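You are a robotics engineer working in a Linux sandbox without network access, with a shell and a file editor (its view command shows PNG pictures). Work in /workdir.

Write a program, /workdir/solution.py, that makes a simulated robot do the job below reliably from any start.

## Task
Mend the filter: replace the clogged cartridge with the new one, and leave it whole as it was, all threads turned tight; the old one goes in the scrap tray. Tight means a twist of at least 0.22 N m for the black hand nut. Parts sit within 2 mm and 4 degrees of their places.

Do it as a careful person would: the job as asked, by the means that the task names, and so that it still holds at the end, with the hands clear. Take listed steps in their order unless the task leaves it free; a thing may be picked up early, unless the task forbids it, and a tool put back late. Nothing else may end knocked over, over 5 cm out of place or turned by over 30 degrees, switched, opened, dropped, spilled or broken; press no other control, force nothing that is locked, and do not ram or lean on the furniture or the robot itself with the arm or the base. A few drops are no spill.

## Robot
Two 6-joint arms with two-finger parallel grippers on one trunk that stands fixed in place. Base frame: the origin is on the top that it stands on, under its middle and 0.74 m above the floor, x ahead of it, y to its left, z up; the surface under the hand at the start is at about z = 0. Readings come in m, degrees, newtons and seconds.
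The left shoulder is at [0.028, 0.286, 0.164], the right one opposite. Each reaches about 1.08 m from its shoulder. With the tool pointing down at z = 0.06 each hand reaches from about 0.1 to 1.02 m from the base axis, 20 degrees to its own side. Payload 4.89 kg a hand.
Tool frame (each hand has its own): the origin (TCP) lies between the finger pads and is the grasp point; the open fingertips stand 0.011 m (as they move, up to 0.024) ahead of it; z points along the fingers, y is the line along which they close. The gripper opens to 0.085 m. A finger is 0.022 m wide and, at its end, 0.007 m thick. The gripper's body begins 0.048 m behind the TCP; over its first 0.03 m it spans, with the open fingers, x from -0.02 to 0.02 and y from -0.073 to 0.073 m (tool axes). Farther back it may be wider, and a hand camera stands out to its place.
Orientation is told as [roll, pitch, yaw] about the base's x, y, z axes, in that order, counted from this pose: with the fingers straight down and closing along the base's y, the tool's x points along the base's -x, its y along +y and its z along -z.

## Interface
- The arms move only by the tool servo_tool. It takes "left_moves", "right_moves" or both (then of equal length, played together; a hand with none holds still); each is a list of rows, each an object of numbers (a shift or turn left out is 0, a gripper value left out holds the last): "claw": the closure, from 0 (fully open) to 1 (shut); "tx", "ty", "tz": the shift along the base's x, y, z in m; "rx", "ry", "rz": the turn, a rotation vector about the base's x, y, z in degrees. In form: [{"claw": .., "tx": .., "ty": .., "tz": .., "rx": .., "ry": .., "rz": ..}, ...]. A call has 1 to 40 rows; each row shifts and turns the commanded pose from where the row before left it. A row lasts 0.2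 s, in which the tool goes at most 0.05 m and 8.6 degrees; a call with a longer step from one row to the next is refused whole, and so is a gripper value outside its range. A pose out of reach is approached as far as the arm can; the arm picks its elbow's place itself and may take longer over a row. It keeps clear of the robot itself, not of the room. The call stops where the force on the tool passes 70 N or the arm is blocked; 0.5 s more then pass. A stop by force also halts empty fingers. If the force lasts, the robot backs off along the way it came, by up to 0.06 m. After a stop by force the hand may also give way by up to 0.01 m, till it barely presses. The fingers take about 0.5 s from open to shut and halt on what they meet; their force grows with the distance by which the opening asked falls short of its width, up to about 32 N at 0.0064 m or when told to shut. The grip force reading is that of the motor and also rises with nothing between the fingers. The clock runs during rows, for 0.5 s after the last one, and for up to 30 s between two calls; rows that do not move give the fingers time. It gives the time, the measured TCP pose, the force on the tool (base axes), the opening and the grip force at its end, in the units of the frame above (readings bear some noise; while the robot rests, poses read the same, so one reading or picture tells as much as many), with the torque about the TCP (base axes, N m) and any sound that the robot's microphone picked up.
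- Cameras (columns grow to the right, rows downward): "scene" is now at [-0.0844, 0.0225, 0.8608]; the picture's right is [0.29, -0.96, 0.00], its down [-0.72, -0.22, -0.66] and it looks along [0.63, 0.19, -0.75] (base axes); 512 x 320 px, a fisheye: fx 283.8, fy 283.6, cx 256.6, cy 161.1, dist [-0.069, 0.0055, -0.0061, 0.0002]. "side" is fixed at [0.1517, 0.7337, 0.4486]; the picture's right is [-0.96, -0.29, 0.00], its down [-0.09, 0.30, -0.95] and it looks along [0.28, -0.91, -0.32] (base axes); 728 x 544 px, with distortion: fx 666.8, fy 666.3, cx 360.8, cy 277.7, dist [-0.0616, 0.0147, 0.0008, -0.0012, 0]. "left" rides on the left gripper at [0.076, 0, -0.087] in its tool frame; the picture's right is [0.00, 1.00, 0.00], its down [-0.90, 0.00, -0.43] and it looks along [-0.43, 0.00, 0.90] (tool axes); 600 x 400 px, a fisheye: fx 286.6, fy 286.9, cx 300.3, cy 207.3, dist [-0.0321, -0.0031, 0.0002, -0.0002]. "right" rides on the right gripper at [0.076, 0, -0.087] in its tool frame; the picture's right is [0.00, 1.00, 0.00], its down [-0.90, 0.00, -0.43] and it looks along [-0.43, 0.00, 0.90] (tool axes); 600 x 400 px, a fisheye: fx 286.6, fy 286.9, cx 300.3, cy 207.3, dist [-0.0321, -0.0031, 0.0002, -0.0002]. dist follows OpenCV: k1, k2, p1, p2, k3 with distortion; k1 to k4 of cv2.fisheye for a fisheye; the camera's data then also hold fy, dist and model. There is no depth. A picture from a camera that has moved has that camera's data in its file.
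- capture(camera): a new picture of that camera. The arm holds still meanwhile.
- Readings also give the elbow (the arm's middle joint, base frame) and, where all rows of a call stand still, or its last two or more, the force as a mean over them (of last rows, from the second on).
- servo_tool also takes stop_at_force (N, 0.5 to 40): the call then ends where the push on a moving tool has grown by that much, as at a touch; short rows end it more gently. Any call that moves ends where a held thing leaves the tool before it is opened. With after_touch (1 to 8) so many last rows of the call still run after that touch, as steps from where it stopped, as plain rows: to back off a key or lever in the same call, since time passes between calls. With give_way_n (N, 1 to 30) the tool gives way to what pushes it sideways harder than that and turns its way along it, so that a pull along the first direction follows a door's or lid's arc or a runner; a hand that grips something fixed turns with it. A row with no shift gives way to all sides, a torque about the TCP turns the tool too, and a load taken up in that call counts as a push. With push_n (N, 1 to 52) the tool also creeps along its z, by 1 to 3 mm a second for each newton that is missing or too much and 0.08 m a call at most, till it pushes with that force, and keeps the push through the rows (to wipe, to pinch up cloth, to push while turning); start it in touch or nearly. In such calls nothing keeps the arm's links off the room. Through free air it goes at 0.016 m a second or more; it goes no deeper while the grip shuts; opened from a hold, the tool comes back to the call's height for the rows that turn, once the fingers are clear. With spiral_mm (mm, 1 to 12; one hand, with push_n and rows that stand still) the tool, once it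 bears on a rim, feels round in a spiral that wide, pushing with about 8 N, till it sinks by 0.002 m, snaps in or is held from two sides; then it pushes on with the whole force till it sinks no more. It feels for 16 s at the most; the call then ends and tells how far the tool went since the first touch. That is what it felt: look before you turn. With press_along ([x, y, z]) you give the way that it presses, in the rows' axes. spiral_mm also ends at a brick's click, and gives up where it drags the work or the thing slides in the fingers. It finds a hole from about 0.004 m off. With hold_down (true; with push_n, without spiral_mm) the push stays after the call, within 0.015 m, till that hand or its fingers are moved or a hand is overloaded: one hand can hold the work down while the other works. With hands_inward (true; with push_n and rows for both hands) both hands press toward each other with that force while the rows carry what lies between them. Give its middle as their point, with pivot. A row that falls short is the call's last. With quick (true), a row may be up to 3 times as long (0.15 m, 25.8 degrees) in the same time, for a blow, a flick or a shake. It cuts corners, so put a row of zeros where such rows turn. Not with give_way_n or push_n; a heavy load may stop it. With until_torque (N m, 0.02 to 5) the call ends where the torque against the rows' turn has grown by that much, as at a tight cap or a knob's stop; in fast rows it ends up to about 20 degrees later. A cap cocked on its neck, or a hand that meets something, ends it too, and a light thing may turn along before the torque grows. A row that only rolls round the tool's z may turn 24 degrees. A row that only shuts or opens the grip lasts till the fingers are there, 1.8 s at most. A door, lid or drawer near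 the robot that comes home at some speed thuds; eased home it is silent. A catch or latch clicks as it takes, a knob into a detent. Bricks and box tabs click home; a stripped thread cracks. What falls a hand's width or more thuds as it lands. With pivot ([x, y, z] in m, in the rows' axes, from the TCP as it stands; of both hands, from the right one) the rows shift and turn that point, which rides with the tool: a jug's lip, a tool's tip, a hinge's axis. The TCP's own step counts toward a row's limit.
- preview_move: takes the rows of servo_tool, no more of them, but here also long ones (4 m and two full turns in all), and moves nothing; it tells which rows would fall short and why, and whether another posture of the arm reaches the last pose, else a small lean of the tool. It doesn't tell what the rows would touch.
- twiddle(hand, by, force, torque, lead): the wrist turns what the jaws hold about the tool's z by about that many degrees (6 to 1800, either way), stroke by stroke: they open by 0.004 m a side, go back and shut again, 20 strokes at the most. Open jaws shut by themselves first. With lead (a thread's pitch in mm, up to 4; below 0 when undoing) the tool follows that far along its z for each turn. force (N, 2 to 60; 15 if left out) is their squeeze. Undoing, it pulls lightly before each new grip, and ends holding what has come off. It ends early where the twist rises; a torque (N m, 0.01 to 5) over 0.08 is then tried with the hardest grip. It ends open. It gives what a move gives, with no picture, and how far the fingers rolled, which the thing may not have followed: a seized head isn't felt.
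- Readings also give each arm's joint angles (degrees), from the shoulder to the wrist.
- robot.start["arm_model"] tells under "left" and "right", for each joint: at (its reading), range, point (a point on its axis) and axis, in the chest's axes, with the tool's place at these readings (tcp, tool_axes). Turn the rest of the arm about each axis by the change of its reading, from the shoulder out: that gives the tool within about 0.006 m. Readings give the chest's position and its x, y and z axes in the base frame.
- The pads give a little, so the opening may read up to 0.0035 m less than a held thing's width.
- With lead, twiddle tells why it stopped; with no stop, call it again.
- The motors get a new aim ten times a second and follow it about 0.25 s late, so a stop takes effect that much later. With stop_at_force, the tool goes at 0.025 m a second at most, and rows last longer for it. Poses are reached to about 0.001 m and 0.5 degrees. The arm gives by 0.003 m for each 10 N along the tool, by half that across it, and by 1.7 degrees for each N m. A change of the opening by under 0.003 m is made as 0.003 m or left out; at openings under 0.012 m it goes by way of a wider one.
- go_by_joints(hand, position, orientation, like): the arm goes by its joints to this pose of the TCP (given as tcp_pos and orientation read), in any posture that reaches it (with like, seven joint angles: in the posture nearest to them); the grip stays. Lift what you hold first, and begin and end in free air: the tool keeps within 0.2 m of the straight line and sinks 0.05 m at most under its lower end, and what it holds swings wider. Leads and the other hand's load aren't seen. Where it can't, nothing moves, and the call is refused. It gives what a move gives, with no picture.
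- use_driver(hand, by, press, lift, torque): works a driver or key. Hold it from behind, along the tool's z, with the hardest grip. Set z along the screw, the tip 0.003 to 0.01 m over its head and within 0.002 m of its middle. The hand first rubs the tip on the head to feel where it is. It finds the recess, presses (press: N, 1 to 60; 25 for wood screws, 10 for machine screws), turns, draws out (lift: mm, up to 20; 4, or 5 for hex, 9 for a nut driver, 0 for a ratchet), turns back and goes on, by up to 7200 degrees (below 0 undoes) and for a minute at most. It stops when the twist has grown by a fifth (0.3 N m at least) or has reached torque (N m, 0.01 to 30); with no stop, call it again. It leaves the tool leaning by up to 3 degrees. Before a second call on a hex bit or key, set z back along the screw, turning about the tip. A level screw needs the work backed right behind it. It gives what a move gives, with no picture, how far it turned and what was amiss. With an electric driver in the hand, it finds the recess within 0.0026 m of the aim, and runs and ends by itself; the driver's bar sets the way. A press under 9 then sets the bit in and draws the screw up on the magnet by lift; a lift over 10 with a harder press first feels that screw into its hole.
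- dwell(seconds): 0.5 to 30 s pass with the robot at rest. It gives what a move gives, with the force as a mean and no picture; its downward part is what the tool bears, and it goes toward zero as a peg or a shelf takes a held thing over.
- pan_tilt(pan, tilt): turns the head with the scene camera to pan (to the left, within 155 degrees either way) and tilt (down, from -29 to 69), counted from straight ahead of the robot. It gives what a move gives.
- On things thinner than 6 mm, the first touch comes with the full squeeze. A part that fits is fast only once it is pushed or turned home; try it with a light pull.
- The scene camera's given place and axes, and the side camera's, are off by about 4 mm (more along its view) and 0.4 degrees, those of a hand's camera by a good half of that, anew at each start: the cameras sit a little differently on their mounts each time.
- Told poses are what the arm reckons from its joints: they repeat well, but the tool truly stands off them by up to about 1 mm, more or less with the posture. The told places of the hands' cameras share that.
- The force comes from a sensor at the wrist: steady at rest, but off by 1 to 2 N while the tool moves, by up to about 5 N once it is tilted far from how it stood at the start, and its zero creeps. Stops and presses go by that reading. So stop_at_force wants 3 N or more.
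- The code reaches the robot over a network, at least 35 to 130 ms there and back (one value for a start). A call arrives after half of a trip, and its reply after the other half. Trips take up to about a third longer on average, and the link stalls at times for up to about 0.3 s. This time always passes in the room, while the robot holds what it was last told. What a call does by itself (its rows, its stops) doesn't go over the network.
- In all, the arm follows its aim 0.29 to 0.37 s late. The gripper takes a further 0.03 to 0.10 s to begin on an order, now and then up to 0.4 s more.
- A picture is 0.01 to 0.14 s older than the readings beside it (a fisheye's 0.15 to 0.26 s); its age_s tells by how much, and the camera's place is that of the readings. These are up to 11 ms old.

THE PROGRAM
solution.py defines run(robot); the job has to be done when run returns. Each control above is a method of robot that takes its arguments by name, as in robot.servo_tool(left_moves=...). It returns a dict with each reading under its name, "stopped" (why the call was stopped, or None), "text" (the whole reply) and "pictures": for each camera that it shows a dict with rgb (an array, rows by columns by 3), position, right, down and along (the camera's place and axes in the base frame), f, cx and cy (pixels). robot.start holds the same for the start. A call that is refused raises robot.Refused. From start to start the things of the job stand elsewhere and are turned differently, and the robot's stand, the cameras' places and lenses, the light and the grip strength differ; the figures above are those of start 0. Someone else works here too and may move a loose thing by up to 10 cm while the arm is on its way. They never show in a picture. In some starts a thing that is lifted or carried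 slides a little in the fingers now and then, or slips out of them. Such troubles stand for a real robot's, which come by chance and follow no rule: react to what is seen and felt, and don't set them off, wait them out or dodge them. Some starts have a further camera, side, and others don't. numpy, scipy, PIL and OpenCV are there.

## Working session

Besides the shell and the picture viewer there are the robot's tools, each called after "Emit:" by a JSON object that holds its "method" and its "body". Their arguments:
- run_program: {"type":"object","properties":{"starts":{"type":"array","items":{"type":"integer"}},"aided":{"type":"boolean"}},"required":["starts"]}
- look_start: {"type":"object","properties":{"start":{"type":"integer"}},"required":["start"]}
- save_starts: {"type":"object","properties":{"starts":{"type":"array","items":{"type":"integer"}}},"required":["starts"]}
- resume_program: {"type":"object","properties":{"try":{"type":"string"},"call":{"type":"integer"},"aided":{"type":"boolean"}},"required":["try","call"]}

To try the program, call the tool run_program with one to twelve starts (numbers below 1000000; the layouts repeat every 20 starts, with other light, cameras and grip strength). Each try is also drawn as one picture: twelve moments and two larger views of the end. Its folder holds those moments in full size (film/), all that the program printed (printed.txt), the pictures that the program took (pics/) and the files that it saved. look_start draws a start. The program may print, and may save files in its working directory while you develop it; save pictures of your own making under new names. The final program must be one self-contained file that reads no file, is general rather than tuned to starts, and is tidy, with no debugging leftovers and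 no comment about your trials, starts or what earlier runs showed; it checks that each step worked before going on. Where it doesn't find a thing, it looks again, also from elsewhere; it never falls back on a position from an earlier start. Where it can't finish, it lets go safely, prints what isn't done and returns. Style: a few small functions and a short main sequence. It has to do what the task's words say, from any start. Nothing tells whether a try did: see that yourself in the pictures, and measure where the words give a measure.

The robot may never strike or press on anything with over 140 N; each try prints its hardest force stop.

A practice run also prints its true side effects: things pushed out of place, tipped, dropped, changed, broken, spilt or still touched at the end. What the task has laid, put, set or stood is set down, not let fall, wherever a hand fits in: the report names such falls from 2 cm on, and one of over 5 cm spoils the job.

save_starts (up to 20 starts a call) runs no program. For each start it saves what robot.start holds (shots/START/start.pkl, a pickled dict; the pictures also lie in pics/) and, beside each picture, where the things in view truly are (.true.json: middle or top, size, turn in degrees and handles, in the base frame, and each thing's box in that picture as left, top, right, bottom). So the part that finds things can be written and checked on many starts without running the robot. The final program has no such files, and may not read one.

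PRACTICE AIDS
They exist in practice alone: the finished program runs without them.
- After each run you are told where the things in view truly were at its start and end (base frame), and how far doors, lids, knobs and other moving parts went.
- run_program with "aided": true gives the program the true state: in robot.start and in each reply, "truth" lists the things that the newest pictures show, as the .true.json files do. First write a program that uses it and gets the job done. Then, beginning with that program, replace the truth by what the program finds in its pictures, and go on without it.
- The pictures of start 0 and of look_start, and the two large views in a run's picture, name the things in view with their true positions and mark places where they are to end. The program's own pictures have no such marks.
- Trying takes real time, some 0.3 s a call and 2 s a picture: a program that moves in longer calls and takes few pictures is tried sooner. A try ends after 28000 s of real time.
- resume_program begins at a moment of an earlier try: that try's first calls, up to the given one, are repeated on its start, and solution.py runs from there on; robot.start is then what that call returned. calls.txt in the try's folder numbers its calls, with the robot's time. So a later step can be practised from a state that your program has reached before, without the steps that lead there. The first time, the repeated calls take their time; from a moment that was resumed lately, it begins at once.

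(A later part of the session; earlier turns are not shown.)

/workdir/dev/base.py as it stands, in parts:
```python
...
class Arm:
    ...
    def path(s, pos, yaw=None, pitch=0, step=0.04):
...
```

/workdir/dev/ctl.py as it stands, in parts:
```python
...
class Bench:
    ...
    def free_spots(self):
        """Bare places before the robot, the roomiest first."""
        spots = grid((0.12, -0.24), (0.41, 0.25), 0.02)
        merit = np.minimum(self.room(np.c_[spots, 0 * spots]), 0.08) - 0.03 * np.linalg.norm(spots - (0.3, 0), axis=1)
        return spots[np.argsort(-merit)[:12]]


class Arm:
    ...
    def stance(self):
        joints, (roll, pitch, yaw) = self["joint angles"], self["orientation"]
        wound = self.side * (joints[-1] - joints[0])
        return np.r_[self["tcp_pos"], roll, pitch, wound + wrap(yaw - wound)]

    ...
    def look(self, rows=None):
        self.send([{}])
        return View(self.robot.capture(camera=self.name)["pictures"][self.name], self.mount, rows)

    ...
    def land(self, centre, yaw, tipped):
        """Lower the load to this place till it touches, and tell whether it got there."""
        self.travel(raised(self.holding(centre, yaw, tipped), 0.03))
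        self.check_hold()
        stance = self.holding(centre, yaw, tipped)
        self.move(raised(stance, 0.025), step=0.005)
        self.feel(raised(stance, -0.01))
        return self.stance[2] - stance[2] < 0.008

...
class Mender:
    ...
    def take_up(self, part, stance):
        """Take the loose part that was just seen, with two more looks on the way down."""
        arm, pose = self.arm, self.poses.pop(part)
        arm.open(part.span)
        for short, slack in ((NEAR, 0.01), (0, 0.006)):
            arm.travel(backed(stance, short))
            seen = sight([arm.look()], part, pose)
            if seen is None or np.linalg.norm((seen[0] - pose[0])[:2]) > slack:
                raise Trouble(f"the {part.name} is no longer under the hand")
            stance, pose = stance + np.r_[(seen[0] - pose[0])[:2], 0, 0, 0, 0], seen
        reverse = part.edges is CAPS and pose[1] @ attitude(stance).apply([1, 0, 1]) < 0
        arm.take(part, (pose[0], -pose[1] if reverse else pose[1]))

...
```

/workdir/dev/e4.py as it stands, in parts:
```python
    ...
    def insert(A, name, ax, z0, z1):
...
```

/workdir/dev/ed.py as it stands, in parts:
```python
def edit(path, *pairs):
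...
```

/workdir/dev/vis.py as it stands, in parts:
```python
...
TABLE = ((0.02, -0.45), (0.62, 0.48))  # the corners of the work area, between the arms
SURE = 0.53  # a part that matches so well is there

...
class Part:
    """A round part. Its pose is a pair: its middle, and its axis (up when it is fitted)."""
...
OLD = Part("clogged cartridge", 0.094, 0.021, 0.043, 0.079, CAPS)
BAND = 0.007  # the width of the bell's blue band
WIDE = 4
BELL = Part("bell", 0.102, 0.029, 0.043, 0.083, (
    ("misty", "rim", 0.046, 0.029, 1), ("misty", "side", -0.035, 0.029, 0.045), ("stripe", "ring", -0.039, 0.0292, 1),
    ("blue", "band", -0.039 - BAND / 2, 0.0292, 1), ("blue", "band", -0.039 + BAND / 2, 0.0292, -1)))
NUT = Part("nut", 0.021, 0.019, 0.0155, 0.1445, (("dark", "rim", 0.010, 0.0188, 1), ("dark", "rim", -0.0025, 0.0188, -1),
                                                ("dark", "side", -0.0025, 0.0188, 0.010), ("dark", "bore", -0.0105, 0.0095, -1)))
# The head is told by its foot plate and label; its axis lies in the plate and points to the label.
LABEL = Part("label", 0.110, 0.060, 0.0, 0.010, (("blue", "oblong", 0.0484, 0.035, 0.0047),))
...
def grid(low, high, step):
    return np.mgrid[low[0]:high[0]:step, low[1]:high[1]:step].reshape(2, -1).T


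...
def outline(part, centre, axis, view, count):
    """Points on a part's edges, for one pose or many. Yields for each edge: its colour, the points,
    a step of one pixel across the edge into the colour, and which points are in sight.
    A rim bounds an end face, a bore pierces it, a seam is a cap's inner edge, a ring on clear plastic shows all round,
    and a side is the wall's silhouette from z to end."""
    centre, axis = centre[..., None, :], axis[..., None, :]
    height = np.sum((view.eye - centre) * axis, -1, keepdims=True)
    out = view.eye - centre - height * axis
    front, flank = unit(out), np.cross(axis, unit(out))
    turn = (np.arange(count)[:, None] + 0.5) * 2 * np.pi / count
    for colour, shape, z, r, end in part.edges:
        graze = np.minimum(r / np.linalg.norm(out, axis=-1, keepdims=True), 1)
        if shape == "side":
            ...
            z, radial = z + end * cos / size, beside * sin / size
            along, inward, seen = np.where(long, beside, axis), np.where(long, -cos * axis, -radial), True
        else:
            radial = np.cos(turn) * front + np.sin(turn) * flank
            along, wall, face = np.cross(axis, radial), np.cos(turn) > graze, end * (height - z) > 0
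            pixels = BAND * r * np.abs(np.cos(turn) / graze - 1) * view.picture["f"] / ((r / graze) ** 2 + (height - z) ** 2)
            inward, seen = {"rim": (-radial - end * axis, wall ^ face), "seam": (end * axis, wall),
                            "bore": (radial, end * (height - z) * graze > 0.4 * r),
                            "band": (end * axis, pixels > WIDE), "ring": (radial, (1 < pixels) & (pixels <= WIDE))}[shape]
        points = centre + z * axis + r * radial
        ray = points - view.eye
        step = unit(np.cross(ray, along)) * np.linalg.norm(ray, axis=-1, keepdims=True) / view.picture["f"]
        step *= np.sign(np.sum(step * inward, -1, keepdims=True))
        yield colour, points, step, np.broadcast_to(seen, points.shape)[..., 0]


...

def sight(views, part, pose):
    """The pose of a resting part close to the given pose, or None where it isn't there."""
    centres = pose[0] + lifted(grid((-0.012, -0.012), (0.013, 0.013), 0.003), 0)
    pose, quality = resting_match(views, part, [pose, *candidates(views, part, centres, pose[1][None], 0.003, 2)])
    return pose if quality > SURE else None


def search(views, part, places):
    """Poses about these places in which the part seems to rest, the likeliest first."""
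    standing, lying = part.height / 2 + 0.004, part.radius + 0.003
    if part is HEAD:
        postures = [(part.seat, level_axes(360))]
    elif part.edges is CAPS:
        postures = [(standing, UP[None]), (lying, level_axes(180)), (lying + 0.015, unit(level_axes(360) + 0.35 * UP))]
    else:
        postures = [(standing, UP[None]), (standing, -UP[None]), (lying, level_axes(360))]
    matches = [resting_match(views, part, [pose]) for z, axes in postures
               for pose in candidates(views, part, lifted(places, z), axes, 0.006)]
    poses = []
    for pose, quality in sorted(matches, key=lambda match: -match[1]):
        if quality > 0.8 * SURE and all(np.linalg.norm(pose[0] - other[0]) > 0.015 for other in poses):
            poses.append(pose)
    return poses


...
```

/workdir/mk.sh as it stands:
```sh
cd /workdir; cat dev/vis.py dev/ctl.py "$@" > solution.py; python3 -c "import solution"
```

```bash
cd /workdir && sed -n 420,700p dev/ctl.py; cat dev/hooks.py dev/drop.py dev/lg.sh dev/ed.py
```

```text
        self.arm.open(0)
        self.arm.travel(raised(stance, 0.02))
        self.arm.feel(raised(stance, -0.01))
        self.arm.move(self.arm.stance + np.r_[shift[:2], -0.001, 0, 0, 0], step=0.002, stop_at_force=15)
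        self.arm.release()

    def stand_up(self, part):
        """See to it that the loose part stands upright where it can be taken from the top. Gives the stance for that."""
        for _ in range(8):
            pose = self.locate(part)
            stance = self.choose(grasps, part, pose, part.span)
            if stance is None:
                self.drag(part, pose)
            elif is_upright(pose) and not stance[4]:
                return stance
            else:
                self.take_up(part, stance)
                self.set_down(part, self.bench.free_spots())
        raise Trouble(f"the {part.name} does not stand")

    def pick(self, part):
        if part in self.mounted:
            self.take_off(part)
        else:
            self.take_up(part, self.stand_up(part))

    def probe(self, part):
        """Feel with the fingertips, either side of the rod, how far above its seat the part is."""
        arm = self.arm
        home = arm.aim([*self.rod, part.seat + part.height / 2 + TIPS], arm.stance[5])
        arm.travel(raised(home, 0.025))
        arm.open(0.0255)
        arm.feel(raised(home, -0.005))
        gap = arm.stance[2] - home[2]
        arm.move(raised(home, 0.025))
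        arm.open()
        return gap

    def take_off(self, part):
        arm = self.arm
        self.over_filter(0.2)
        z = part.seat + self.probe(part)
        if z < part.seat - 0.003:
            self.mounted.remove(part)
            raise Trouble(f"the {part.name} is not on the filter")
        if part is NUT:
            z = self.unscrew(z)
        else:
            arm.travel(arm.aim([*self.rod, z + part.grip], arm.stance[5]))
        self.mounted.remove(part)
        arm.take(part, (np.r_[self.rod, z], UP))
        arm.move(raised(arm.stance, 0.025), step=0.005)

    def set_down(self, part, places, floor=0):
        """Set the held part down, as nearly upright as the grip allows, at the first of these places that will do."""
        arm = self.arm
        tipped = 90 * round((np.degrees(np.arctan2(*arm.hold[1][::2])) - 5) / 90)
        for place in places:
            centre = np.r_[place, floor + (part.radius if tipped % 180 else part.height / 2)]
            for stance in self.feasible(part, [arm.holding(centre, yaw, tipped) for yaw in range(0, 360, 30)], 0.085):
                pose = centre, attitude(np.r_[centre, 0, tipped, stance[5]]).apply(UP)
                regrasp = self.best_stance(grasps, part, pose, part.span) if tipped else None
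                if not tipped or regrasp is not None and regrasp[4]:
                    if arm.land(centre, stance[5], tipped):
                        self.poses[part] = pose
                        return arm.release()
                    break
        raise Trouble(f"there is no place for the {part.name}")

    def put_on(self, part):
        """Thread the held part onto the rod, down to where it rests, and let go."""
        arm, rest = self.arm, part.seat + (THREAD if part is NUT else 0)
        self.over_filter(CLEAR + part.height / 2 + part.grip + 0.005)
        arm.check_hold()
        home = arm.holding(np.r_[self.rod, rest], arm.stance[5])
        for _ in range(2):
            arm.move(raised(home, CLEAR - rest + part.height / 2))
        for tries_left in (3, 2, 1, 0):
            arm.feel(raised(arm.stance, home[2] - arm.stance[2] - 0.006))
            gap = arm.stance[2] - home[2]
            on_rod_end = gap > min(0.014, part.height / 4)
            if gap < 0.003 or not tries_left:
                break
            if on_rod_end:
                arm.send([{}] * 3, push_n=8, spiral_mm=4)
            else:
                arm.wiggle()
        if on_rod_end:
            raise Trouble(f"the {part.name} does not go onto the rod")
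        self.mounted.add(part)
        arm.release()

    def check_seated(self, part):
        if abs(self.probe(part)) > 0.002:
            raise Trouble(f"the {part.name} is not on its seat")

    # The nut

    def stroke(self, z, way, press, pace, **options):
        """Take the nut, its middle at z, with the wrist wound back, and turn it through the wrist's range: way 1 undoes.
        Pressing down keeps the filter from turning along. Tells whether the turn was stopped."""
        arm = self.arm
        start = arm.aim([*self.rod, z + NUT.grip]) - [0, 0, 0, 0, 0, way * WRIST]
        arm.send([{"claw": 0.3}] + [{"rz": (start[5] - arm.stance[5]) / 14}] * 14)
        arm.move(start, step=0.005, stop_at_force=6)
        arm.grip(NUT)
        arm.send([{"tz": -press}])
        return arm.send([{"rz": way * pace, "tz": way * pace * PITCH / 360}] * (2 * WRIST // pace), **options)

    def unscrew(self, z):
        """Undo the nut, its middle at z, till a light pull lifts it. Gives the height at which it is held then."""
        arm = self.arm
        for count in range(12):
            self.stroke(min(z, NUT.seat + THREAD), 1, *((0, 24) if count else (0.004, 12)))
            z += PITCH * WRIST / 180
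            if not count:
                arm.send([{"tz": 0.004}])
            if z > NUT.seat + THREAD + 0.0005:
                arm.send([{"tz": 0.003}, {}, {}])
                if arm["contact_force"][2] > -2.5:
                    return arm.stance[2] - NUT.grip
                arm.send([{"tz": -0.003}])
        raise Trouble("the nut does not come off")

    def screw_on(self):
        self.over_filter(0.2)
        for count in range(12):
            z = NUT.seat + max(THREAD - count * PITCH * WRIST / 180, 0)
            if self.stroke(z, -1, 0.0015, 8, until_torque=0.12) and self.tighten():
                return
        raise Trouble("the nut does not draw tight")

    def tighten(self):
        """With a fresh grip, turn the nut in small steps till the twist is reached."""
        arm = self.arm
        arm.send([{"tz": 0.0015}, {"claw": 0.3}])
        arm.move(arm.aim([*self.rod, arm.stance[2]]))
        slack, twist = arm["ft_torque"][2], 0
        arm.grip(NUT)
        arm.send([{"tz": -0.004}])
        for _ in range(25):
            arm.send([{"rz": -2}, {}, {}])
            twist = arm["ft_torque"][2] - slack
            if twist >= TWIST:
                break
        arm.send([{"tz": 0.004}])
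        print(f"The nut took a twist of {twist:.2f} N m.")
        return twist > 0.85 * TWIST

    # The steps

    def prepare(self):
        for arm in sorted((self.arm, self.idle), key=lambda arm: -arm.side * arm.stance[1]):
            arm.park()
        for _ in range(2):
            self.change_arms()
            if not self.arm.mount.any():
                self.calibrate()
        self.locate(NEW)

    def remove(self, part):
        if part in self.mounted:
            self.take_off(part)
            self.set_down(part, self.bench.free_spots())
        self.stand_up(part)

    def scrap(self, part):
        if np.all(self.bench.patches["tray"][:, 1] * self.arm.side < 0):
            self.change_arms()
        if not self.is_scrapped(part):
            middle = self.find_tray()
            self.pick(part)
            self.set_down(part, [middle], 0.003)
            if not self.is_scrapped(part):
                raise Trouble(f"the {part.name} is not in the tray")

    def is_scrapped(self, part):
        if part not in self.poses:
            return False
        self.find_tray()
        return self.bench.depth_in_tray(self.locate(part)[0]) > 0.018

    def refit(self, part):
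        self.pick(part)
        self.put_on(part)
        self.check_seated(part)

    def fasten(self, part):
        self.pick(part)
        self.put_on(part)
        self.screw_on()
        self.arm.release()
        self.check_seated(part)

    def recover(self):
        """After a mishap, free the hand and note where its load is likely to be."""
        arm, part = self.arm, self.arm.load
        if part:
            arm.load = None
            arm.send([{}] * 5)
            if arm.holds(part):
                arm.load = part
                return self.set_down(part, self.bench.free_spots())
            if np.linalg.norm(arm.stance[:2] - self.rod) < 0.02:
                self.mounted.add(part)
        arm.release()

    def persist(self, step, *part):
        """Try a step till it has worked, and tell whether it did."""
        for attempt in range(8):
            try:
                if attempt:
                    self.recover()
                step(*part)
                return True
            except (Trouble, self.robot.Refused) as trouble:
                print(f"Setback: {trouble}.")
        return False

    def withdraw(self):
        """Lower what is still held till it rests, let go and get clear."""
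        arm = self.arm
        with suppress(Trouble, self.robot.Refused):
            if arm.load:
                arm.feel(raised(arm.stance, -arm.stance[2]))
        with suppress(Trouble, self.robot.Refused):
            arm.release()
            arm.park()


def grasps(arm, part, pose):
    """Groups of stances for taking a loose part, the most useful first.
    What a hand takes at a pitch of 45 degrees or more it can set down a quarter turn nearer to upright."""
    centre, axis = pose
    if is_lying(pose):
        for pitch, along in ((55, 0), (45, 0), (0, 0), (45, 0.17), (0, 0.3), (0, -0.3)):
            tops = (axis,) if pitch and part.edges is not CAPS else (axis, -axis)
            along = along * part.height + (0.018 if pitch else 0)
            yield [arm.aim(centre + along * top + (0.034 - part.radius) * UP, bearing(top), pitch) for top in tops]
    else:
        for pitch in (0, 35) if is_upright(pose) else (55, 45, 0):
            yield [arm.aim(centre + part.grip * UP + 0.0002 * pitch * back, bearing(back), pitch) for back in level_axes(360, 30)]


def touches(arm, part, pose):
    """Groups of stances for touching a loose part's top."""
    for point in spine(part, *pose) if is_lying(pose) else pose[:1]:
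        top = point + UP * (TIPS + (part.radius if is_lying(pose) else part.height / 2))
        yield [arm.aim(top, yaw) for yaw in range(0, 360, 30)]


def run(robot):
    mender = Mender(robot)
    steps = [("find the filter", mender.prepare),
             ("take the nut off", mender.remove, NUT),
             ("take the bell off", mender.remove, BELL),
             ("put the clogged cartridge in the scrap tray", mender.scrap, OLD),
             ("fit the new cartridge", mender.refit, NEW),
             ("put the bell back", mender.refit, BELL),
             ("screw the nut tight", mender.fasten, NUT),
             ("make sure that the clogged cartridge is still in the tray", mender.scrap, OLD)]
    while steps and mender.persist(*steps[0][1:]):
        steps.pop(0)
    mender.withdraw()
    print(f"Not done: {'; '.join(step[0] for step in steps)}." if steps else "The filter is mended.")


# ---- dev logging ----
import time, pickle, traceback
np.set_printoptions(suppress=True, precision=1, linewidth=220, floatmode='fixed')
_S = dict(depth=0, clock=0, truth={}, n=0, r={})
def _log(*a):
    if 'f' not in _S: _S['f'] = open('log.txt', 'w')
    print(f"{_S['n']:4d} {_S['clock']:6.1f}", ' ' * _S['depth'], *a, file=_S['f'], flush=True)
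_N = {'nut': 'black hand nut', 'bell': 'clear filter bell', 'label': 'water filter head', 'filter head': 'water filter head'}
def _err(part, pose):
    t = _S['truth'].get(_N.get(part.name, part.name))
    if pose is None: return 'None' + (f" true {t['centre']} tilt {t['tilt']}" if t else '')
    s = f"{pose[0] * 1000} ax {np.degrees(pose[1][:2]) if pose[1][2] > .9 else (round(bearing(pose[1])), round(np.degrees(np.arcsin(pose[1][2]))))}"
    return s + (f" ERR {(pose[0] - t['centre']) * 1000} tilt {t['tilt']}" if t else '')
class _Spy:
    def __init__(s, r): s._r = r; s.start = r.start; s.Refused = r.Refused
    def __getattr__(s, k):
        def f(**kw):
            _S['n'] += 1
            r = getattr(s._r, k)(**kw)
            _S['clock'] = r.get('clock', _S['clock'])
            if k == 'capture':
                _S['truth'] = {t['name']: t for t in r.get('truth') or [] if 'centre' in t}
            if k == 'preview_move' and 'short' in r['text']: _log('preview:', r['text'][r['text'].index('('):][:70])
            if k == 'servo_tool':
                h = 'left' if 'left_moves' in kw else 'right'; rows = kw[h + '_moves']; o = {a: b for a, b in kw.items() if 'moves' not in a}
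                ex = ' | '.join(l for l in r['text'].split('\n') if not l.startswith(('left_', 'right_', 'chest', 'head pan', 'clock', 'left joints', 'right joints', 'stops so far')))
                if o or ex or (len(rows[0]) < 6 and rows != [{}]):
                    _log(h[0], len(rows), {a: round(b, 4) for a, b in rows[0].items()} if len(rows[0]) < 6 else '', o or '', 'p', np.array(r[h + '_tcp_pos']) * 1000, r[h + '_orientation'], 'F', r[h + '_contact_force'], 'T', r[h + '_ft_torque'], 'w', r[h + '_width'], ex.replace("; the commanded pose now lies on the row's line, as far along as the tool got", '')[:260])
            return r
        return f
def _trace(cls, name):
    g = getattr(cls, name)
    def f(self, *a, **k):
        _log('>', name, *[x.name for x in a if isinstance(x, Part)]); _S['depth'] += 1
        try: return g(self, *a, **k)
        except Exception as e:
            if not hasattr(e, 'told'): e.told = 1; _log('!!', repr(e), self.arm.stance * [1e3, 1e3, 1e3, 1, 1, 1], '' if isinstance(e, Trouble) else traceback.format_exc())
            raise
        finally:
            _S['depth'] -= 1
            if name == 'calibrate': _log('mount', self.arm.mount * 1000, 'bias', (self.arm.bias * 1000).round(2).tolist())
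    setattr(cls, name, f)
for _n in 'survey over_filter locate drag calibrate find_tray change_arms stand_up take_up take_off set_down put_on probe unscrew screw_on tighten remove scrap refit fasten recover prepare'.split():
    if hasattr(Mender, _n): _trace(Mender, _n)
_rm = resting_match
def resting_match(views, part, poses):
    p, q = _rm(views, part, poses); _log('match', part.name, f'{q:.2f}', _err(part, p)); return p, q
_se = search
def search(views, part, places):
    t = time.process_time(); r = _se(views, part, places); _log('search', part.name, len(r), f'{time.process_time() - t:.1f}s'); return r
_rf = refine
def refine(views, part, pose, *a, **k):
    p, q = _rf(views, part, pose, *a, **k); _S.setdefault('q', []).append(round(float(q), 2))
    if np.ndim(k.get('lean')) == 0: _log('refine', part.name, f'{q:.2f}', _err(part, p))
    return p, q
_ft = fit
def fit(views, part, pose_of, spread, spans):
    x, q = _ft(views, part, pose_of, spread, spans)
    if len(views) > 4: _log('cal share', f'{q:.2f}', _err(part, pose_of(x)))
    return x, q
_ch = Arm.check_hold
def _check(self, *a):
    h = self.hold; _S['q'] = []; r = _ch(self, *a); R = attitude(self.stance)
    _log('hold', self.load.name, _S['q'], h[0] * 1000, np.degrees(h[1][:2]), '->', self.hold[0] * 1000, np.degrees(self.hold[1][:2]), '|', _err(self.load, (self['tcp_pos'] + R.apply(self.hold[0]), R.apply(self.hold[1]))))
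    return r
Arm.check_hold = _check
_lk = Arm.look
def _look(self, *a, **k):
    v = _lk(self, *a, **k)
    _S['r'][_S['n']] = dict(cam=self.name, mount=self.mount, stance=self.stance, truth=_S['truth'], load=self.load and self.load.name, hold=self.hold, by=[f.name for f in traceback.extract_stack()[-6:-1]])
    pickle.dump(_S['r'], open('looks.pkl', 'wb')); return v
Arm.look = _look
_run = run
def run(robot):
    try: _run(_Spy(robot)); _log('END')
    except Exception as e: _log(traceback.format_exc()); print('CRASH', repr(e))
_pa = patch
def patch(views, colour, *a):
    p = _pa(views, colour, *a)
    if colour == 'white': _log('leaflet', len(p), p[:, :2].min(0) * 1000 if len(p) else '', p[:, :2].max(0) * 1000 if len(p) else '', _S['truth'].get('water filter leaflet', {}).get('centre'))
    if len(views) == 1 and colour == 'red': _log('patch', len(p) * 16e-6 / .0215, cv2.minAreaRect(np.float32(p[:, :2] * 1000))[0] if len(p) else '', _S['truth'].get('scrap tray', {}).get('centre'))
    return p

# ---- practice only: let a carried part fall ----
_D = {}
_send = Arm.send
def _dropping(self, rows, **o):
    if 'rng' not in _D:
        _D['rng'] = np.random.default_rng(int(abs(self.robot.start['left_tcp_pos'][0] * 1e4 + self.robot.start['left_contact_force'][0] * 1e6)) + SEED)
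        _D['left'] = {p: _D['rng'].uniform(0.1, 0.6 if p in (NUT, BELL) else 0.36) for p in DROPS}
    part = self.load
    if part in _D['left'] and not o:
        for i, r in enumerate(rows):
            _D['left'][part] -= np.linalg.norm([r.get(k, 0) for k in ('tx', 'ty', 'tz')])
            if _D['left'][part] < 0:
                del _D['left'][part]
                self.load = None
                _send(self, rows[:i + 1]); 
                tilt = _D['rng'].normal(0, 2, 2).clip(-5, 5).tolist()
                if self.stance[2] > 0.19 + part.height * 0.8: _send(self, [{'rx': tilt[0], 'ry': tilt[1]}] * 3)
                _send(self, [{'claw': 0}]); _send(self, [{}] * 4); _send(self, [{'tz': 0.03}, {'claw': 1}])
                _log('DROP', part.name, self.stance[:3] * 1000); print('DROP', part.name)
                self.load = part
                return _send(self, [{}])
    return _send(self, rows, **o)
Arm.send = _dropping
DROPS = (NUT, BELL, OLD, NEW); SEED = 0
sed -E 's/(left|right) joints allow[^|]*(\| )?//' /workdir/runs/$1/log.txt | grep -vE '^ *[0-9]+ +[0-9.]+ +[lr] [0-9]+ (\{\})? +p .* w [0-9.]+ *$' | grep -v "'claw': 0\|'rz'\|'tz': -\?0.00[14]\|'tz': 0}\| refine " | sed -E "s/\{'stop_at_force': ([0-9]+)\}/saf\1/; s/ +/ /g; s/stopped in row [0-9]+ \([a-z]+ hand\): //; s/the force on the tool changed by as much as was asked/TOUCH/; s/ T \[[^]]*\]//; s/ ax \[-?0.0 -?0.0\]//" | cut -c1-260 | awk '/preview:/{n++; if(n<=1)print; next} {if(n>1)print "   ... " n " previews"; n=0; print}'
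def edit(path, *pairs):
    s = open(path).read()
    for a, b in zip(pairs[::2], pairs[1::2]):
        if isinstance(a, tuple):
            i = s.index(a[0]); j = s.index(a[1], i + 1); s = s[:i] + b + s[j:]
        else:
            assert s.count(a) == 1, (s.count(a), a)
            s = s.replace(a, b)
    open(path, 'w').write(s)
```

```bash
cd /workdir && cat dev/v7.py dev/v8.py dev/off.py && time python3 dev/v7.py 0
```

```text
exec(open('/workdir/dev/v2.py').read().split("def cases")[0])
def q(v,part,pose):
    centres = pose[0] + lifted(grid((-0.012, -0.012), (0.013, 0.013), 0.003), 0)
    return resting_match([v], part, [pose, *candidates([v], part, centres, pose[1][None], 0.003, 2)])
def one(run):
    out=[]; rng=np.random.default_rng(0); A=looks(run); seen=set()
    for n,L in A.items():
        if 'survey' in L['by'] or 'calibrate' in L['by'] or L['load'] or 'over_filter' in L['by']: continue
        v=None
        for nm,part in PARTS.items():
            t=L['truth'].get(NAMES.get(part.name,part.name))
            if not t or t['centre'][2]>.07 or t['tilt']>120: continue
            p=tpose(L,part); d=np.linalg.norm(p[0][:2]-L['stance'][:2]); h=L['stance'][2]
            if d>(0.15 if h>.16 else 0.06): continue
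            kind=('far' if h>.16 else 'near')+('-lying' if t['tilt']>45 else '')
            key=(nm,kind,tuple(np.round(p[0],2)),tuple(np.round(L['stance'][:3]*25)))
            if key in seen: continue
            seen.add(key); v=v or view(run,n)[0]
            if not 10<v.project(p[0])[0]<(245 if h>.16 else 390): continue
            r=q(v,part,p)
            if part is BELL and t['tilt']>45: r=max(r,q(v,part,(p[0],-p[1])),key=lambda m:m[1])
            a=rng.uniform(0,6.28); f=(p[0]+rng.uniform(.04,.09)*np.r_[np.cos(a),np.sin(a),0],p[1])
            out.append((nm,kind,r[1],np.linalg.norm((r[0][0]-p[0])[:2])*1000,q(v,part,f)[1] if v.shows(f[0][None])[0] else 0,run,n))
    return out
if __name__=='__main__':
    runs=[r for r in sorted(os.listdir('runs')) if os.path.exists(f'runs/{r}/looks.pkl') and r.startswith(sys.argv[1])]
    with Pool(2,maxtasksperchild=1) as P: R=sum(P.map(one,runs,1),[])
    for k in sorted({r[:2] for r in R}):
        a=sorted([r for r in R if r[:2]==k],key=lambda r:r[2])
        print(k,len(a),'true',[f'{r[2]:.2f} {r[5]}:{r[6]}' for r in a[:3]],'med %.2f'%a[len(a)//2][2],'err',np.round(sorted(r[3] for r in a)[-2:],1),'absent',[round(float(x),2) for x in sorted(r[4] for r in a)[-3:]])
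exec(open('/workdir/dev/v2.py').read().split("def cases")[0])
done=set()
for run in sorted(os.listdir('runs')):
    if not os.path.exists(f'runs/{run}/looks.pkl') or run[4:] in done: continue
    A=looks(run); a,b=list(A)[:2]
    if 'survey' not in A[a]['by']: continue
    done.add(run[4:]); views=[view(run,n,245)[0] for n in (a,b)]; t=time.time()
    B=Bench(); B.note_surroundings(views); t1=time.time()-t; pl=B.vacant(); t2=time.time()-t; p=B.patches['leaflet']; T={**A[a]['truth'],**A[b]['truth']}; l=[t for f in glob.glob(f'shots/{int(run[9:])%20}/pics/*.true.json') for d in [json.load(open(f))] for t in (d if isinstance(d,list) else d.get('things',d)) if t['name']=='water filter leaflet'][0]
    rm=resting_match; got=[]
    def resting_match(*a):
        r=rm(*a); got.append(r); return r
    res=search(views,HEAD,pl); resting_match=rm
    print(run,len(p),(p[:,:2].min(0)*1000,p[:,:2].max(0)*1000) if len(p) else '','true front %.0f y %.0f..%.0f'%(l['centre'][0]*1000-96,l['centre'][1]*1000-210,l['centre'][1]*1000+210),l['yaw'],'head err %.0f'%(1000*np.linalg.norm(res[0][0]-tpose({'truth':T},HEAD)[0])),'%.2f %.2f'%(max(q for _,q in got),max(q for g,q in got if np.linalg.norm(g[0]-res[0][0])>.015)),'%.1f %.1f'%(t1,t2))
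import sys,glob,json,pickle,time; sys.path.insert(0,'/workdir/dev')
exec(open('/workdir/dev/vis.py').read()+open('/workdir/dev/ctl.py').read())
from PIL import Image
np.set_printoptions(suppress=True,precision=1,linewidth=220,floatmode='fixed')
NAMES={'nut':'black hand nut','bell':'clear filter bell','label':'water filter head','filter head':'water filter head'}
def looks(run): return pickle.load(open(f'/workdir/runs/{run}/looks.pkl','rb'))
def view(run,n,rows=None):
    A=looks(run); L=A[n]; f=sorted([f for f in glob.glob(f'/workdir/runs/{run}/pics/*.png') if '/000_' not in f],key=lambda f:int(f.split('/')[-1].split('_')[0]))[list(A).index(n)]
    p=json.load(open(f[:-3]+'json')); p['rgb']=np.array(Image.open(f).convert('RGB')); p['position']=np.array(p['position'])
    return View(p,L['mount'],rows),L
def draw(v,items,box=None,sc=2):
    im=cv2.resize(v.picture['rgb'],None,fx=sc,fy=sc,interpolation=cv2.INTER_CUBIC)
    for part,pose in items:
        for colour,pts,step,seen in outline(part,*pose,v,48):
            for r,c in v.project(pts[seen]).T:
                if abs(r)<1e3 and abs(c)<1e3: cv2.circle(im,(int(round((c+.5)*sc-.5)),int(round((r+.5)*sc-.5))),1,(255,255,0) if colour=='faint' else (255,0,0),-1)
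    if box: im=im[box[1]*sc:box[3]*sc,box[0]*sc:box[2]*sc]
    return im
def sheet(ims,cols,out='/workdir/pics/m.png'):
    h=max(i.shape[0] for i in ims); w=max(i.shape[1] for i in ims)
    M=np.zeros((h*((len(ims)+cols-1)//cols),w*cols,3),np.uint8)
    for k,i in enumerate(ims): M[(k//cols)*h:(k//cols)*h+i.shape[0],(k%cols)*w:(k%cols)*w+i.shape[1]]=i
    Image.fromarray(M).save(out)
def tpose(L,part):
    t=L['truth'][NAMES.get(part.name,part.name)]; a=np.radians(t['yaw'])
    if part in (HEAD,LABEL): return np.r_[t['centre'][:2],.01],np.array([np.sin(a),-np.cos(a),0])
    return np.array(t['centre']),(UP if t['tilt']<45 else np.array([np.sin(a),-np.cos(a),0]))
('bell', 'far') 24 true ['0.65 016_start9:179', '0.68 016_start6:309', '0.68 016_start17:184'] med 0.79 err [2.8 3.0] absent [0.41, 0.44, 0.46]
('bell', 'far-lying') 7 true ['0.65 016_start25:304', '0.72 016_start6:254', '0.74 015_start6:189'] med 0.76 err [4.5 4.8] absent [0.29, 0.3, 0.31]
('bell', 'near') 37 true ['0.50 016_start19:479', '0.57 016_start19:412', '0.62 008_start1:187'] med 0.71 err [2.7 2.7] absent [0.33, 0.35, 0.41]
('bell', 'near-lying') 18 true ['0.60 016_start25:264', '0.60 016_start25:289', '0.62 016_start25:268'] med 0.76 err [2.7 4.3] absent [0.38, 0.54, 0.54]
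('new', 'far') 30 true ['0.78 010_start21:65', '0.80 015_start19:65', '0.80 016_start9:158'] med 0.85 err [2.8 2.8] absent [0.12, 0.12, 0.13]
('new', 'far-lying') 4 true ['0.87 016_start25:64', '0.91 016_start19:341', '0.96 015_start11:379'] med 0.96 err [2.5 2.5] absent [0.0, 0.01, 0.06]
('new', 'near') 36 true ['0.82 016_start19:287', '0.84 009_start31:66', '0.84 014_start45:305'] med 0.89 err [2.6 2.7] absent [0.13, 0.15, 0.16]
('new', 'near-lying') 19 true ['0.38 016_start19:319', '0.54 016_start19:315', '0.80 008_start25:267'] med 0.91 err [2.7 6.8] absent [0.12, 0.13, 0.34]
('nut', 'far') 50 true ['0.77 015_start13:350', '0.82 015_start13:132', '0.95 014_start45:369'] med 1.00 err [2.1 2.2] absent [0.45, 0.46, 0.47]
('nut', 'far-lying') 1 true ['0.78 016_start19:578'] med 0.78 err [8.4] absent [0.11]
('nut', 'near') 39 true ['0.49 016_start17:166', '0.68 015_start13:393', '0.77 014_start45:376'] med 0.97 err [2.1 2.2] absent [0.45, 0.46, 0.5]
('nut', 'near-lying') 2 true ['0.55 016_start19:590', '0.73 016_start19:594'] med 0.73 err [8.1 8.3] absent [0.1, 0.3]
('old', 'far') 38 true ['0.00 008_start1:150', '0.00 008_start18:147', '0.00 008_start25:162'] med 0.81 err [2.2 3.4] absent [0.14, 0.15, 0.21]
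('old', 'far-lying') 12 true ['0.29 016_start11:205', '0.29 016_start11:196', '0.41 016_start14:188'] med 0.86 err [4.0 6.7] absent [0.1, 0.21, 0.71]
('old', 'near') 24 true ['0.83 016_start3:223', '0.84 016_start19:256', '0.86 008_start25:158'] med 0.90 err [2.0 2.0] absent [0.02, 0.13, 0.17]
('old', 'near-lying') 13 true ['0.24 016_start11:218', '0.31 016_start11:214', '0.35 016_start17:350'] med 0.84 err [12.1 13.2] absent [0.06, 0.11, 0.18]
real	1m17.104s
user	2m11.306s
sys	0m6.040s
```

```bash
cd /workdir && cat > /tmp/e.py <<'EOF'
import sys; sys.path.insert(0,'/workdir/dev')
from ed import edit
edit('/workdir/dev/vis.py',
"SURE = 0.53  # a part that matches so well is there", "SURE, LIKELY = 0.53, 0.42  # how well a part has to match: from close by, and where a closer look or a grip follows",
"BAND = 0.007  # the width of the bell's blue band\nWIDE = 4\n", "BAND = 0.007  # the width of the bell's blue band\n",
'''    A rim bounds an end face, a bore pierces it, a seam is a cap's inner edge, a ring on clear plastic shows all round,
    and a side is the wall's silhouette from z to end."""''',
'''    A rim bounds an end face, a bore pierces it, a seam is a cap's inner edge, a side is the wall's silhouette from z to end.
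    A band on clear plastic shows all round: by its two edges where it is over 4 pixels wide, else as one ring."""''',
'''"band": (end * axis, pixels > WIDE), "ring": (radial, (1 < pixels) & (pixels <= WIDE))}[shape]''',
'''"band": (end * axis, pixels > 4), "ring": (radial, (1 < pixels) & (pixels <= 4))}[shape]''',
"def sight(views, part, pose):", "def sight(views, part, pose, least=SURE):",
"return pose if quality > SURE else None", "return pose if quality > least else None",
"quality > 0.8 * SURE and", "quality > LIKELY and",
'''NUT = Part("nut", 0.021, 0.019, 0.0155, 0.1445, (("dark", "rim", 0.010, 0.0188, 1), ("dark", "rim", -0.0025, 0.0188, -1),
                                                ("dark", "side", -0.0025, 0.0188, 0.010), ("dark", "bore", -0.0105, 0.0095, -1)))''',
'''NUT = Part("nut", 0.021, 0.019, 0.0155, 0.1445, (
    ("dark", "rim", 0.010, 0.0188, 1), ("dark", "rim", -0.0025, 0.0188, -1),
    ("dark", "side", -0.0025, 0.0188, 0.010), ("dark", "bore", -0.0105, 0.0095, -1)))''',
)
edit('/workdir/dev/ctl.py',
"seen = sight([arm.look()], part, pose)\n            if seen is None or np", "seen = sight([arm.look()], part, pose, LIKELY)\n            if seen is None or np",
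"spots = grid((0.12, -0.24), (0.41, 0.25), 0.02)", "spots = grid((0.14, -0.24), (0.41, 0.25), 0.02)",
"for attempt in range(8):", "for attempt in range(10):",
)
EOF
python3 /tmp/e.py && time python3 dev/v8.py; for r in 016_start19; do sh dev/lg.sh $r | grep -E "DROP|!!|> (remove|scrap|refit|fasten|take_up|set_down|drag)|hold" | cut -c1-200; done
```

```text
008_start1 702 (array([ 472.0, -164.0]), array([500.0, 288.0])) true front 472 y -152..268 -91.0 head err 1 0.91 0.75 0.1 0.5
008_start18 1331 (array([ 452.0, -192.0]), array([500.0, 288.0])) true front 449 y -164..256 -90.0 head err 1 0.79 0.65 0.1 0.4
008_start25 0  true front 512 y -73..347 -92.0 head err 2 0.89 0.66 0.1 0.6
009_start21 609 (array([ 472.0, -168.0]), array([496.0, 276.0])) true front 472 y -152..268 -91.0 head err 4 0.90 0.71 0.1 0.4
009_start22 0  true front 518 y -117..303 -94.0 head err 3 0.86 0.67 0.1 0.6
009_start24 1371 (array([ 444.0, -192.0]), array([504.0, 288.0])) true front 455 y -170..250 -85.0 head err 2 0.90 0.74 0.1 0.4
009_start27 0  true front 523 y -164..256 -88.0 head err 3 0.88 0.77 0.1 0.7
009_start28 0  true front 522 y -72..348 -92.0 head err 5 0.89 0.74 0.1 0.6
009_start30 0  true front 504 y -54..366 -88.0 head err 2 0.86 0.73 0.1 0.7
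009_start31 1552 (array([452.0, -20.0]), array([516.0, 476.0])) true front 448 y -21..399 -89.0 head err 3 0.87 0.71 0.1 0.5
009_start33 1076 (array([ 456.0, -132.0]), array([508.0, 348.0])) true front 463 y -123..297 -86.0 head err 2 0.91 0.71 0.1 0.5
009_start36 945 (array([ 460.0, -128.0]), array([500.0, 340.0])) true front 459 y -113..307 -93.0 head err 3 0.89 0.71 0.1 0.5
009_start39 0  true front 514 y -28..392 -90.0 head err 1 0.90 0.73 0.1 0.6
009_start52 1170 (array([ 448.0, -172.0]), array([504.0, 304.0])) true front 457 y -154..266 -86.0 head err 1 0.87 0.71 0.1 0.4
010_start2 0  true front 518 y -117..303 -94.0 head err 3 0.82 0.66 0.1 0.6
014_start45 0  true front 512 y -73..347 -92.0 head err 1 0.86 0.67 0.1 0.7
015_start11 1629 (array([452.0, -24.0]), array([520.0, 464.0])) true front 448 y -21..399 -89.0 head err 5 0.88 0.74 0.1 0.4
015_start13 1110 (array([ 452.0, -140.0]), array([508.0, 336.0])) true front 463 y -123..297 -86.0 head err 4 0.92 0.73 0.1 0.5
015_start14 0  true front 510 y -242..178 -91.0 head err 1 0.87 0.72 0.1 0.7
015_start17 0  true front 520 y -78..342 -93.0 head err 1 0.91 0.70 0.1 0.7
015_start19 0  true front 514 y -28..392 -90.0 head err 3 0.92 0.74 0.1 0.7
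015_start3 1308 (array([ 448.0, -132.0]), array([508.0, 348.0])) true front 456 y -110..310 -93.0 head err 5 0.91 0.71 0.1 0.4
015_start6 0  true front 500 y -87..333 -82.0 head err 3 0.88 0.69 0.1 0.7
015_start9 1113 (array([ 448.0, -124.0]), array([504.0, 340.0])) true front 462 y -117..303 -85.0 head err 2 0.85 0.68 0.1 0.5
 67 110.6 > remove nut
 114 211.2 > set_down nut
 119 221.4 hold nut [0.73, 0.73, 0.69, 0.73, 0.63, 0.33] [ 0.0 0.0 -15.5] [-0.1 0.0] -> [ -0.1 -0.4 -16.5] [-0.1 -0.0] | [ 181.4 -100.6 40.5] ax [-0.1 -0.0] ERR [ 0.4 -1.6 0.5] tilt 0
 129 241.1 > remove bell
 142 267.2 > set_down bell
 147 275.8 hold bell [0.67, 0.68, 0.69, 0.53, 0.39, 0.4] [ 0.0 0.0 -43.5] [ 0.3 -0.0] -> [ 0.8 0.0 -43.4] [0.3 0.0] | [380.6 -20.5 81.8] ax [0.2 0.2] ERR [ 1.6 -1.5 1.8] tilt 0
 156 291.1 > scrap clogged cartridge
 177 329.7 > set_down clogged cartridge
 182 336.6 DROP clogged cartridge [252.2 28.1 288.2]
 183 337.6 !! Trouble('the clogged cartridge slipped out of the fingers') [252.2 28.1 288.1 0.3 -0.3 -16.8] 
 187 343.2 > scrap clogged cartridge
 204 377.3 > drag clogged cartridge
 220 408.4 > take_up clogged cartridge
 230 432.2 > set_down clogged cartridge
 235 445.1 hold clogged cartridge [0.55, 0.55, 0.41, 0.53, 0.49, 0.29] [-16.1 -0.0 -30.9] [41.0 -0.0] -> [-16.3 0.9 -31.6] [41.0 -0.0] | [400.4 99.6 76.2] ax [ 0.3 -0.1] ERR [ 0.4 -2.4 0.2] tilt 1
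 247 461.6 > take_up clogged cartridge
 257 477.6 > set_down clogged cartridge
 262 487.6 hold clogged cartridge [0.72, 0.74, 0.77, 0.4, 0.72, 0.3] [ 0.3 0.0 -41.8] [-0.3 0.0] -> [ 0.2 1.1 -42.1] [-0.3 0.0] | [ 371.6 -188.7 80.6] ax [ 0.1 -0.1] ERR [ 0.6 -1.7 -1.4] tilt 0
 274 508.9 > refit new cartridge
 278 517.5 > take_up new cartridge
 292 539.1 DROP new cartridge [398.0 262.1 261.1]
 293 540.1 !! Trouble('the new cartridge slipped out of the fingers') [398.0 262.1 261.1 -0.4 -0.2 90.3] 
 297 545.4 > refit new cartridge
 310 570.5 > take_up new cartridge
 320 589.5 > set_down new cartridge
 333 605.1 hold new cartridge [0.85, 0.85, 0.85, 0.6, 0.68, 0.45] [ 0.1 -0.0 -10.6] [55.9 0.0] -> [ -0.0 0.8 -10.7] [55.9 -0.0] | [400.3 100.1 50.8] ax (-120, 0) ERR [ 0.3 -1.9 -0.2] tilt 90
 342 618.6 > take_up new cartridge
 352 644.0 > set_down new cartridge
 357 658.5 hold new cartridge [0.59, 0.62, 0.62, 0.49, 0.36, 0.42] [ -0.4 -0.0 -22.3] [33.5 -0.0] -> [ 1.0 -0.6 -22.2] [33.5 0.0] | [400.8 99.3 77.6] ax [-0.0 0.1] ERR [ 1.8 -1.7 -0.4] tilt 179
 369 677.3 > take_up new cartridge
 384 701.6 hold new cartridge [0.76, 0.79, 0.78, 0.55, 0.75, 0.31] [ -0.2 0.0 -40.7] [ 0.3 -0.0] -> [ 1.0 -0.2 -40.9] [0.3 0.0] | [240.7 51.1 221.9] ax [ 0.4 -0.2] ERR [ 1.7 -0.9 -1.1] tilt 179
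 396 729.4 > refit bell
 403 739.4 > take_up bell
 417 761.8 DROP bell [379.6 -18.2 262.5]
 418 762.7 !! Trouble('the bell slipped out of the fingers') [ 379.6 -18.2 262.5 0.1 -0.2 -179.7] 
 422 768.4 > refit bell
 441 805.5 > take_up bell
 452 831.6 > set_down bell
 457 841.0 hold bell [0.43, 0.44, 0.39, 0.47, 0.46, 0.39] [ -7.2 0.0 -22.1] [40.2 -0.0] -> [ -7.2 0.0 -22.1] [40.2 0.0] | [400.6 0.5 81.0] ax [0.2 0.1] ERR [-0.4 0.5 1.0] tilt 1
 470 865.7 > take_up bell
 485 890.2 hold bell [0.65, 0.56, 0.65, 0.48, 0.38, 0.33] [ -0.8 -0.0 -40.3] [-0.1 -0.0] -> [ 0.2 -0.5 -39.6] [-0.1 0.0] | [240.9 49.0 226.5] ax [-0.3 -0.1] ERR [ 0.9 -1.0 1.5] tilt 1
 497 917.0 > fasten nut
 501 924.0 > take_up nut
 506 934.8 !! Trouble('the nut is no longer under the hand') [ 180.5 -98.6 66.2 0.0 0.0 -179.8] 
 509 938.5 > fasten nut
 519 972.6 > take_up nut
 533 999.1 DROP nut [212.4 -75.6 225.4]
 534 1000.0 !! Trouble('the nut slipped out of the fingers') [ 212.4 -75.7 225.4 -0.1 -0.2 -111.1] 
 538 1005.6 > fasten nut
 554 1035.8 > take_up nut
 564 1060.6 > set_down nut
 570 1075.7 hold nut [0.92, 0.93, 0.93, 0.93, 0.25, 0.25] [ 2.8 0.0 -13.8] [46.9 0.0] -> [ 4.3 0.0 -17.7] [46.9 -0.0] | [402.0 -3.6 47.9] ax (-60, 0) ERR [ 1.0 -0.6 -0.1] tilt 90
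 585 1098.0 > take_up nut
 595 1121.1 > set_down nut
 600 1129.5 hold nut [0.44, 0.43, 0.34, 0.58, 0.27, 0.32] [ -1.3 0.0 -21.1] [31.3 -0.0] -> [-6.4 -0.6 -9.4] [16.2 -1.3] | [404.3 9.0 47.6] ax [ 7.4 14.8] ERR [5.3 9.0 8.6] tilt 2
 607 1139.7 hold nut [0.57, 0.55, 0.57, 0.63, 0.36, 0.37] [-6.4 -0.6 -9.4] [16.2 -1.3] -> [-6.7 -0.5 -8.8] [16.2 -1.3] | [400.3 20.6 40.6] ax [ 0.1 -0.1] ERR [ 4.3 6.6 11.6] tilt 19
 614 1155.4 hold nut [0.54, 0.53, 0.48, 0.4, 0.29, 0.3] [-6.7 -0.5 -8.8] [16.2 -1.3] -> [-6.3 -0.3 -9.0] [16.2 -1.3] | [399.9 -20.1 38.8] ax [0.0 0.1] ERR [ 3.9 6.9 10.8] tilt 19
 621 1171.1 hold nut [0.57, 0.56, 0.59, 0.47, 0.35, 0.35] [-6.3 -0.3 -9.0] [16.2 -1.3] -> [-6.4 -0.8 -8.9] [16.2 -1.3] | [399.3 39.8 39.0] ax [ 0.1 -0.0] ERR [ 4.3 6.8 11.0] tilt 19
 628 1180.7 hold nut [0.56, 0.55, 0.61, 0.46, 0.36, 0.34] [-6.4 -0.8 -8.9] [16.2 -1.3] -> [-6.3 -0.7 -9.3] [16.2 -1.3] | [400.1 59.3 40.1] ax [-0.0 -0.1] ERR [ 4.1 6.3 11.1] tilt 19
 635 1190.2 hold nut [0.57, 0.58, 0.6, 0.61, 0.35, 0.45] [-6.3 -0.7 -9.3] [16.2 -1.3] -> [-6.3 -0.6 -9.1] [16.2 -1.3] | [400.6 79.5 40.7] ERR [ 4.6 6.5 10.7] tilt 18
 642 1200.0 hold nut [0.56, 0.55, 0.59, 0.46, 0.48, 0.27] [-6.3 -0.6 -9.1] [16.2 -1.3] -> [-6.3 -0.9 -9.1] [16.2 -1.3] | [399.5 99.6 40.6] ax [-0.5 0.3] ERR [ 3.5 6.6 10.6] tilt 18
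 649 1217.4 hold nut [0.46, 0.48, 0.36, 0.38, 0.4, 0.4] [-6.3 -0.9 -9.1] [16.2 -1.3] -> [-6.6 -0.9 -9.4] [16.2 -1.4] | [180.8 -99.5 40.2] ax [ 0.2 -0.2] ERR [ 6.8 4.5 10.2] tilt 18
 656 1232.9 hold nut [0.5, 0.49, 0.35, 0.37, 0.42, 0.42] [-6.6 -0.9 -9.4] [16.2 -1.4] -> [-6.9 -0.5 -8.8] [16.1 -1.4] | [ 200.5 -119.8 41.6] ax [-0.4 -0.0] ERR [ 7.5 4.2 11.6] tilt 18
 663 1248.7 hold nut [0.46, 0.46, 0.38, 0.4, 0.32, 0.36] [-6.9 -0.5 -8.8] [16.1 -1.4] -> [-6.9 -0.7 -8.8] [16.1 -1.4] | [ 179.4 -119.4 41.7] ax [-0.1 0.1] ERR [ 7.4 4.6 11.7] tilt 18
 670 1258.6 hold nut [0.5, 0.47, 0.54, 0.39, 0.32, 0.31] [-6.9 -0.7 -8.8] [16.1 -1.4] -> [-7.8 -0.6 -7.3] [16.1 -1.4] | [161.2 -99.6 41.4] ax [-0.0 0.1] ERR [ 8.2 4.4 12.4] tilt 17
 677 1274.2 hold nut [0.46, 0.47, 0.48, 0.39, 0.54, 0.28] [-7.8 -0.6 -7.3] [16.1 -1.4] -> [ -0.1 0.6 -24.7] [28.3 -0.8] | [ 189.4 -147.1 25.6] ax [-11.4 -6.6] ERR [-1.6 -2.1 -2.4] tilt 17
 689 1291.8 > take_up nut
 704 1319.4 hold nut [0.82, 0.84, 0.68, 0.55, 0.59, 0.38] [ -0.2 -0.0 -16.2] [ 0.3 -0.0] -> [ 1.7 -0.2 -16.4] [ 0.3 -0.0] | [240.5 48.5 181.9] ax [ 0.5 -0.5] ERR [ 0.5 -0.5 -0.1] tilt 1
 771 1483.3 > scrap clogged cartridge
real	1m7.376s
user	1m3.245s
sys	0m2.717s
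```

```bash
cd /workdir && python3 - <<'EOF'
import sys; sys.path.insert(0,'/workdir/dev')
from ed import edit
edit('/workdir/dev/ctl.py', "return self.stance[2] - stance[2] < 0.008", "return self.stance[2] - stance[2] < 0.015")
EOF
cp dev/vis.py dev/vis_017.py; cp dev/ctl.py dev/ctl_017.py; sh mk.sh dev/hooks.py
```

```text
(no output)
```

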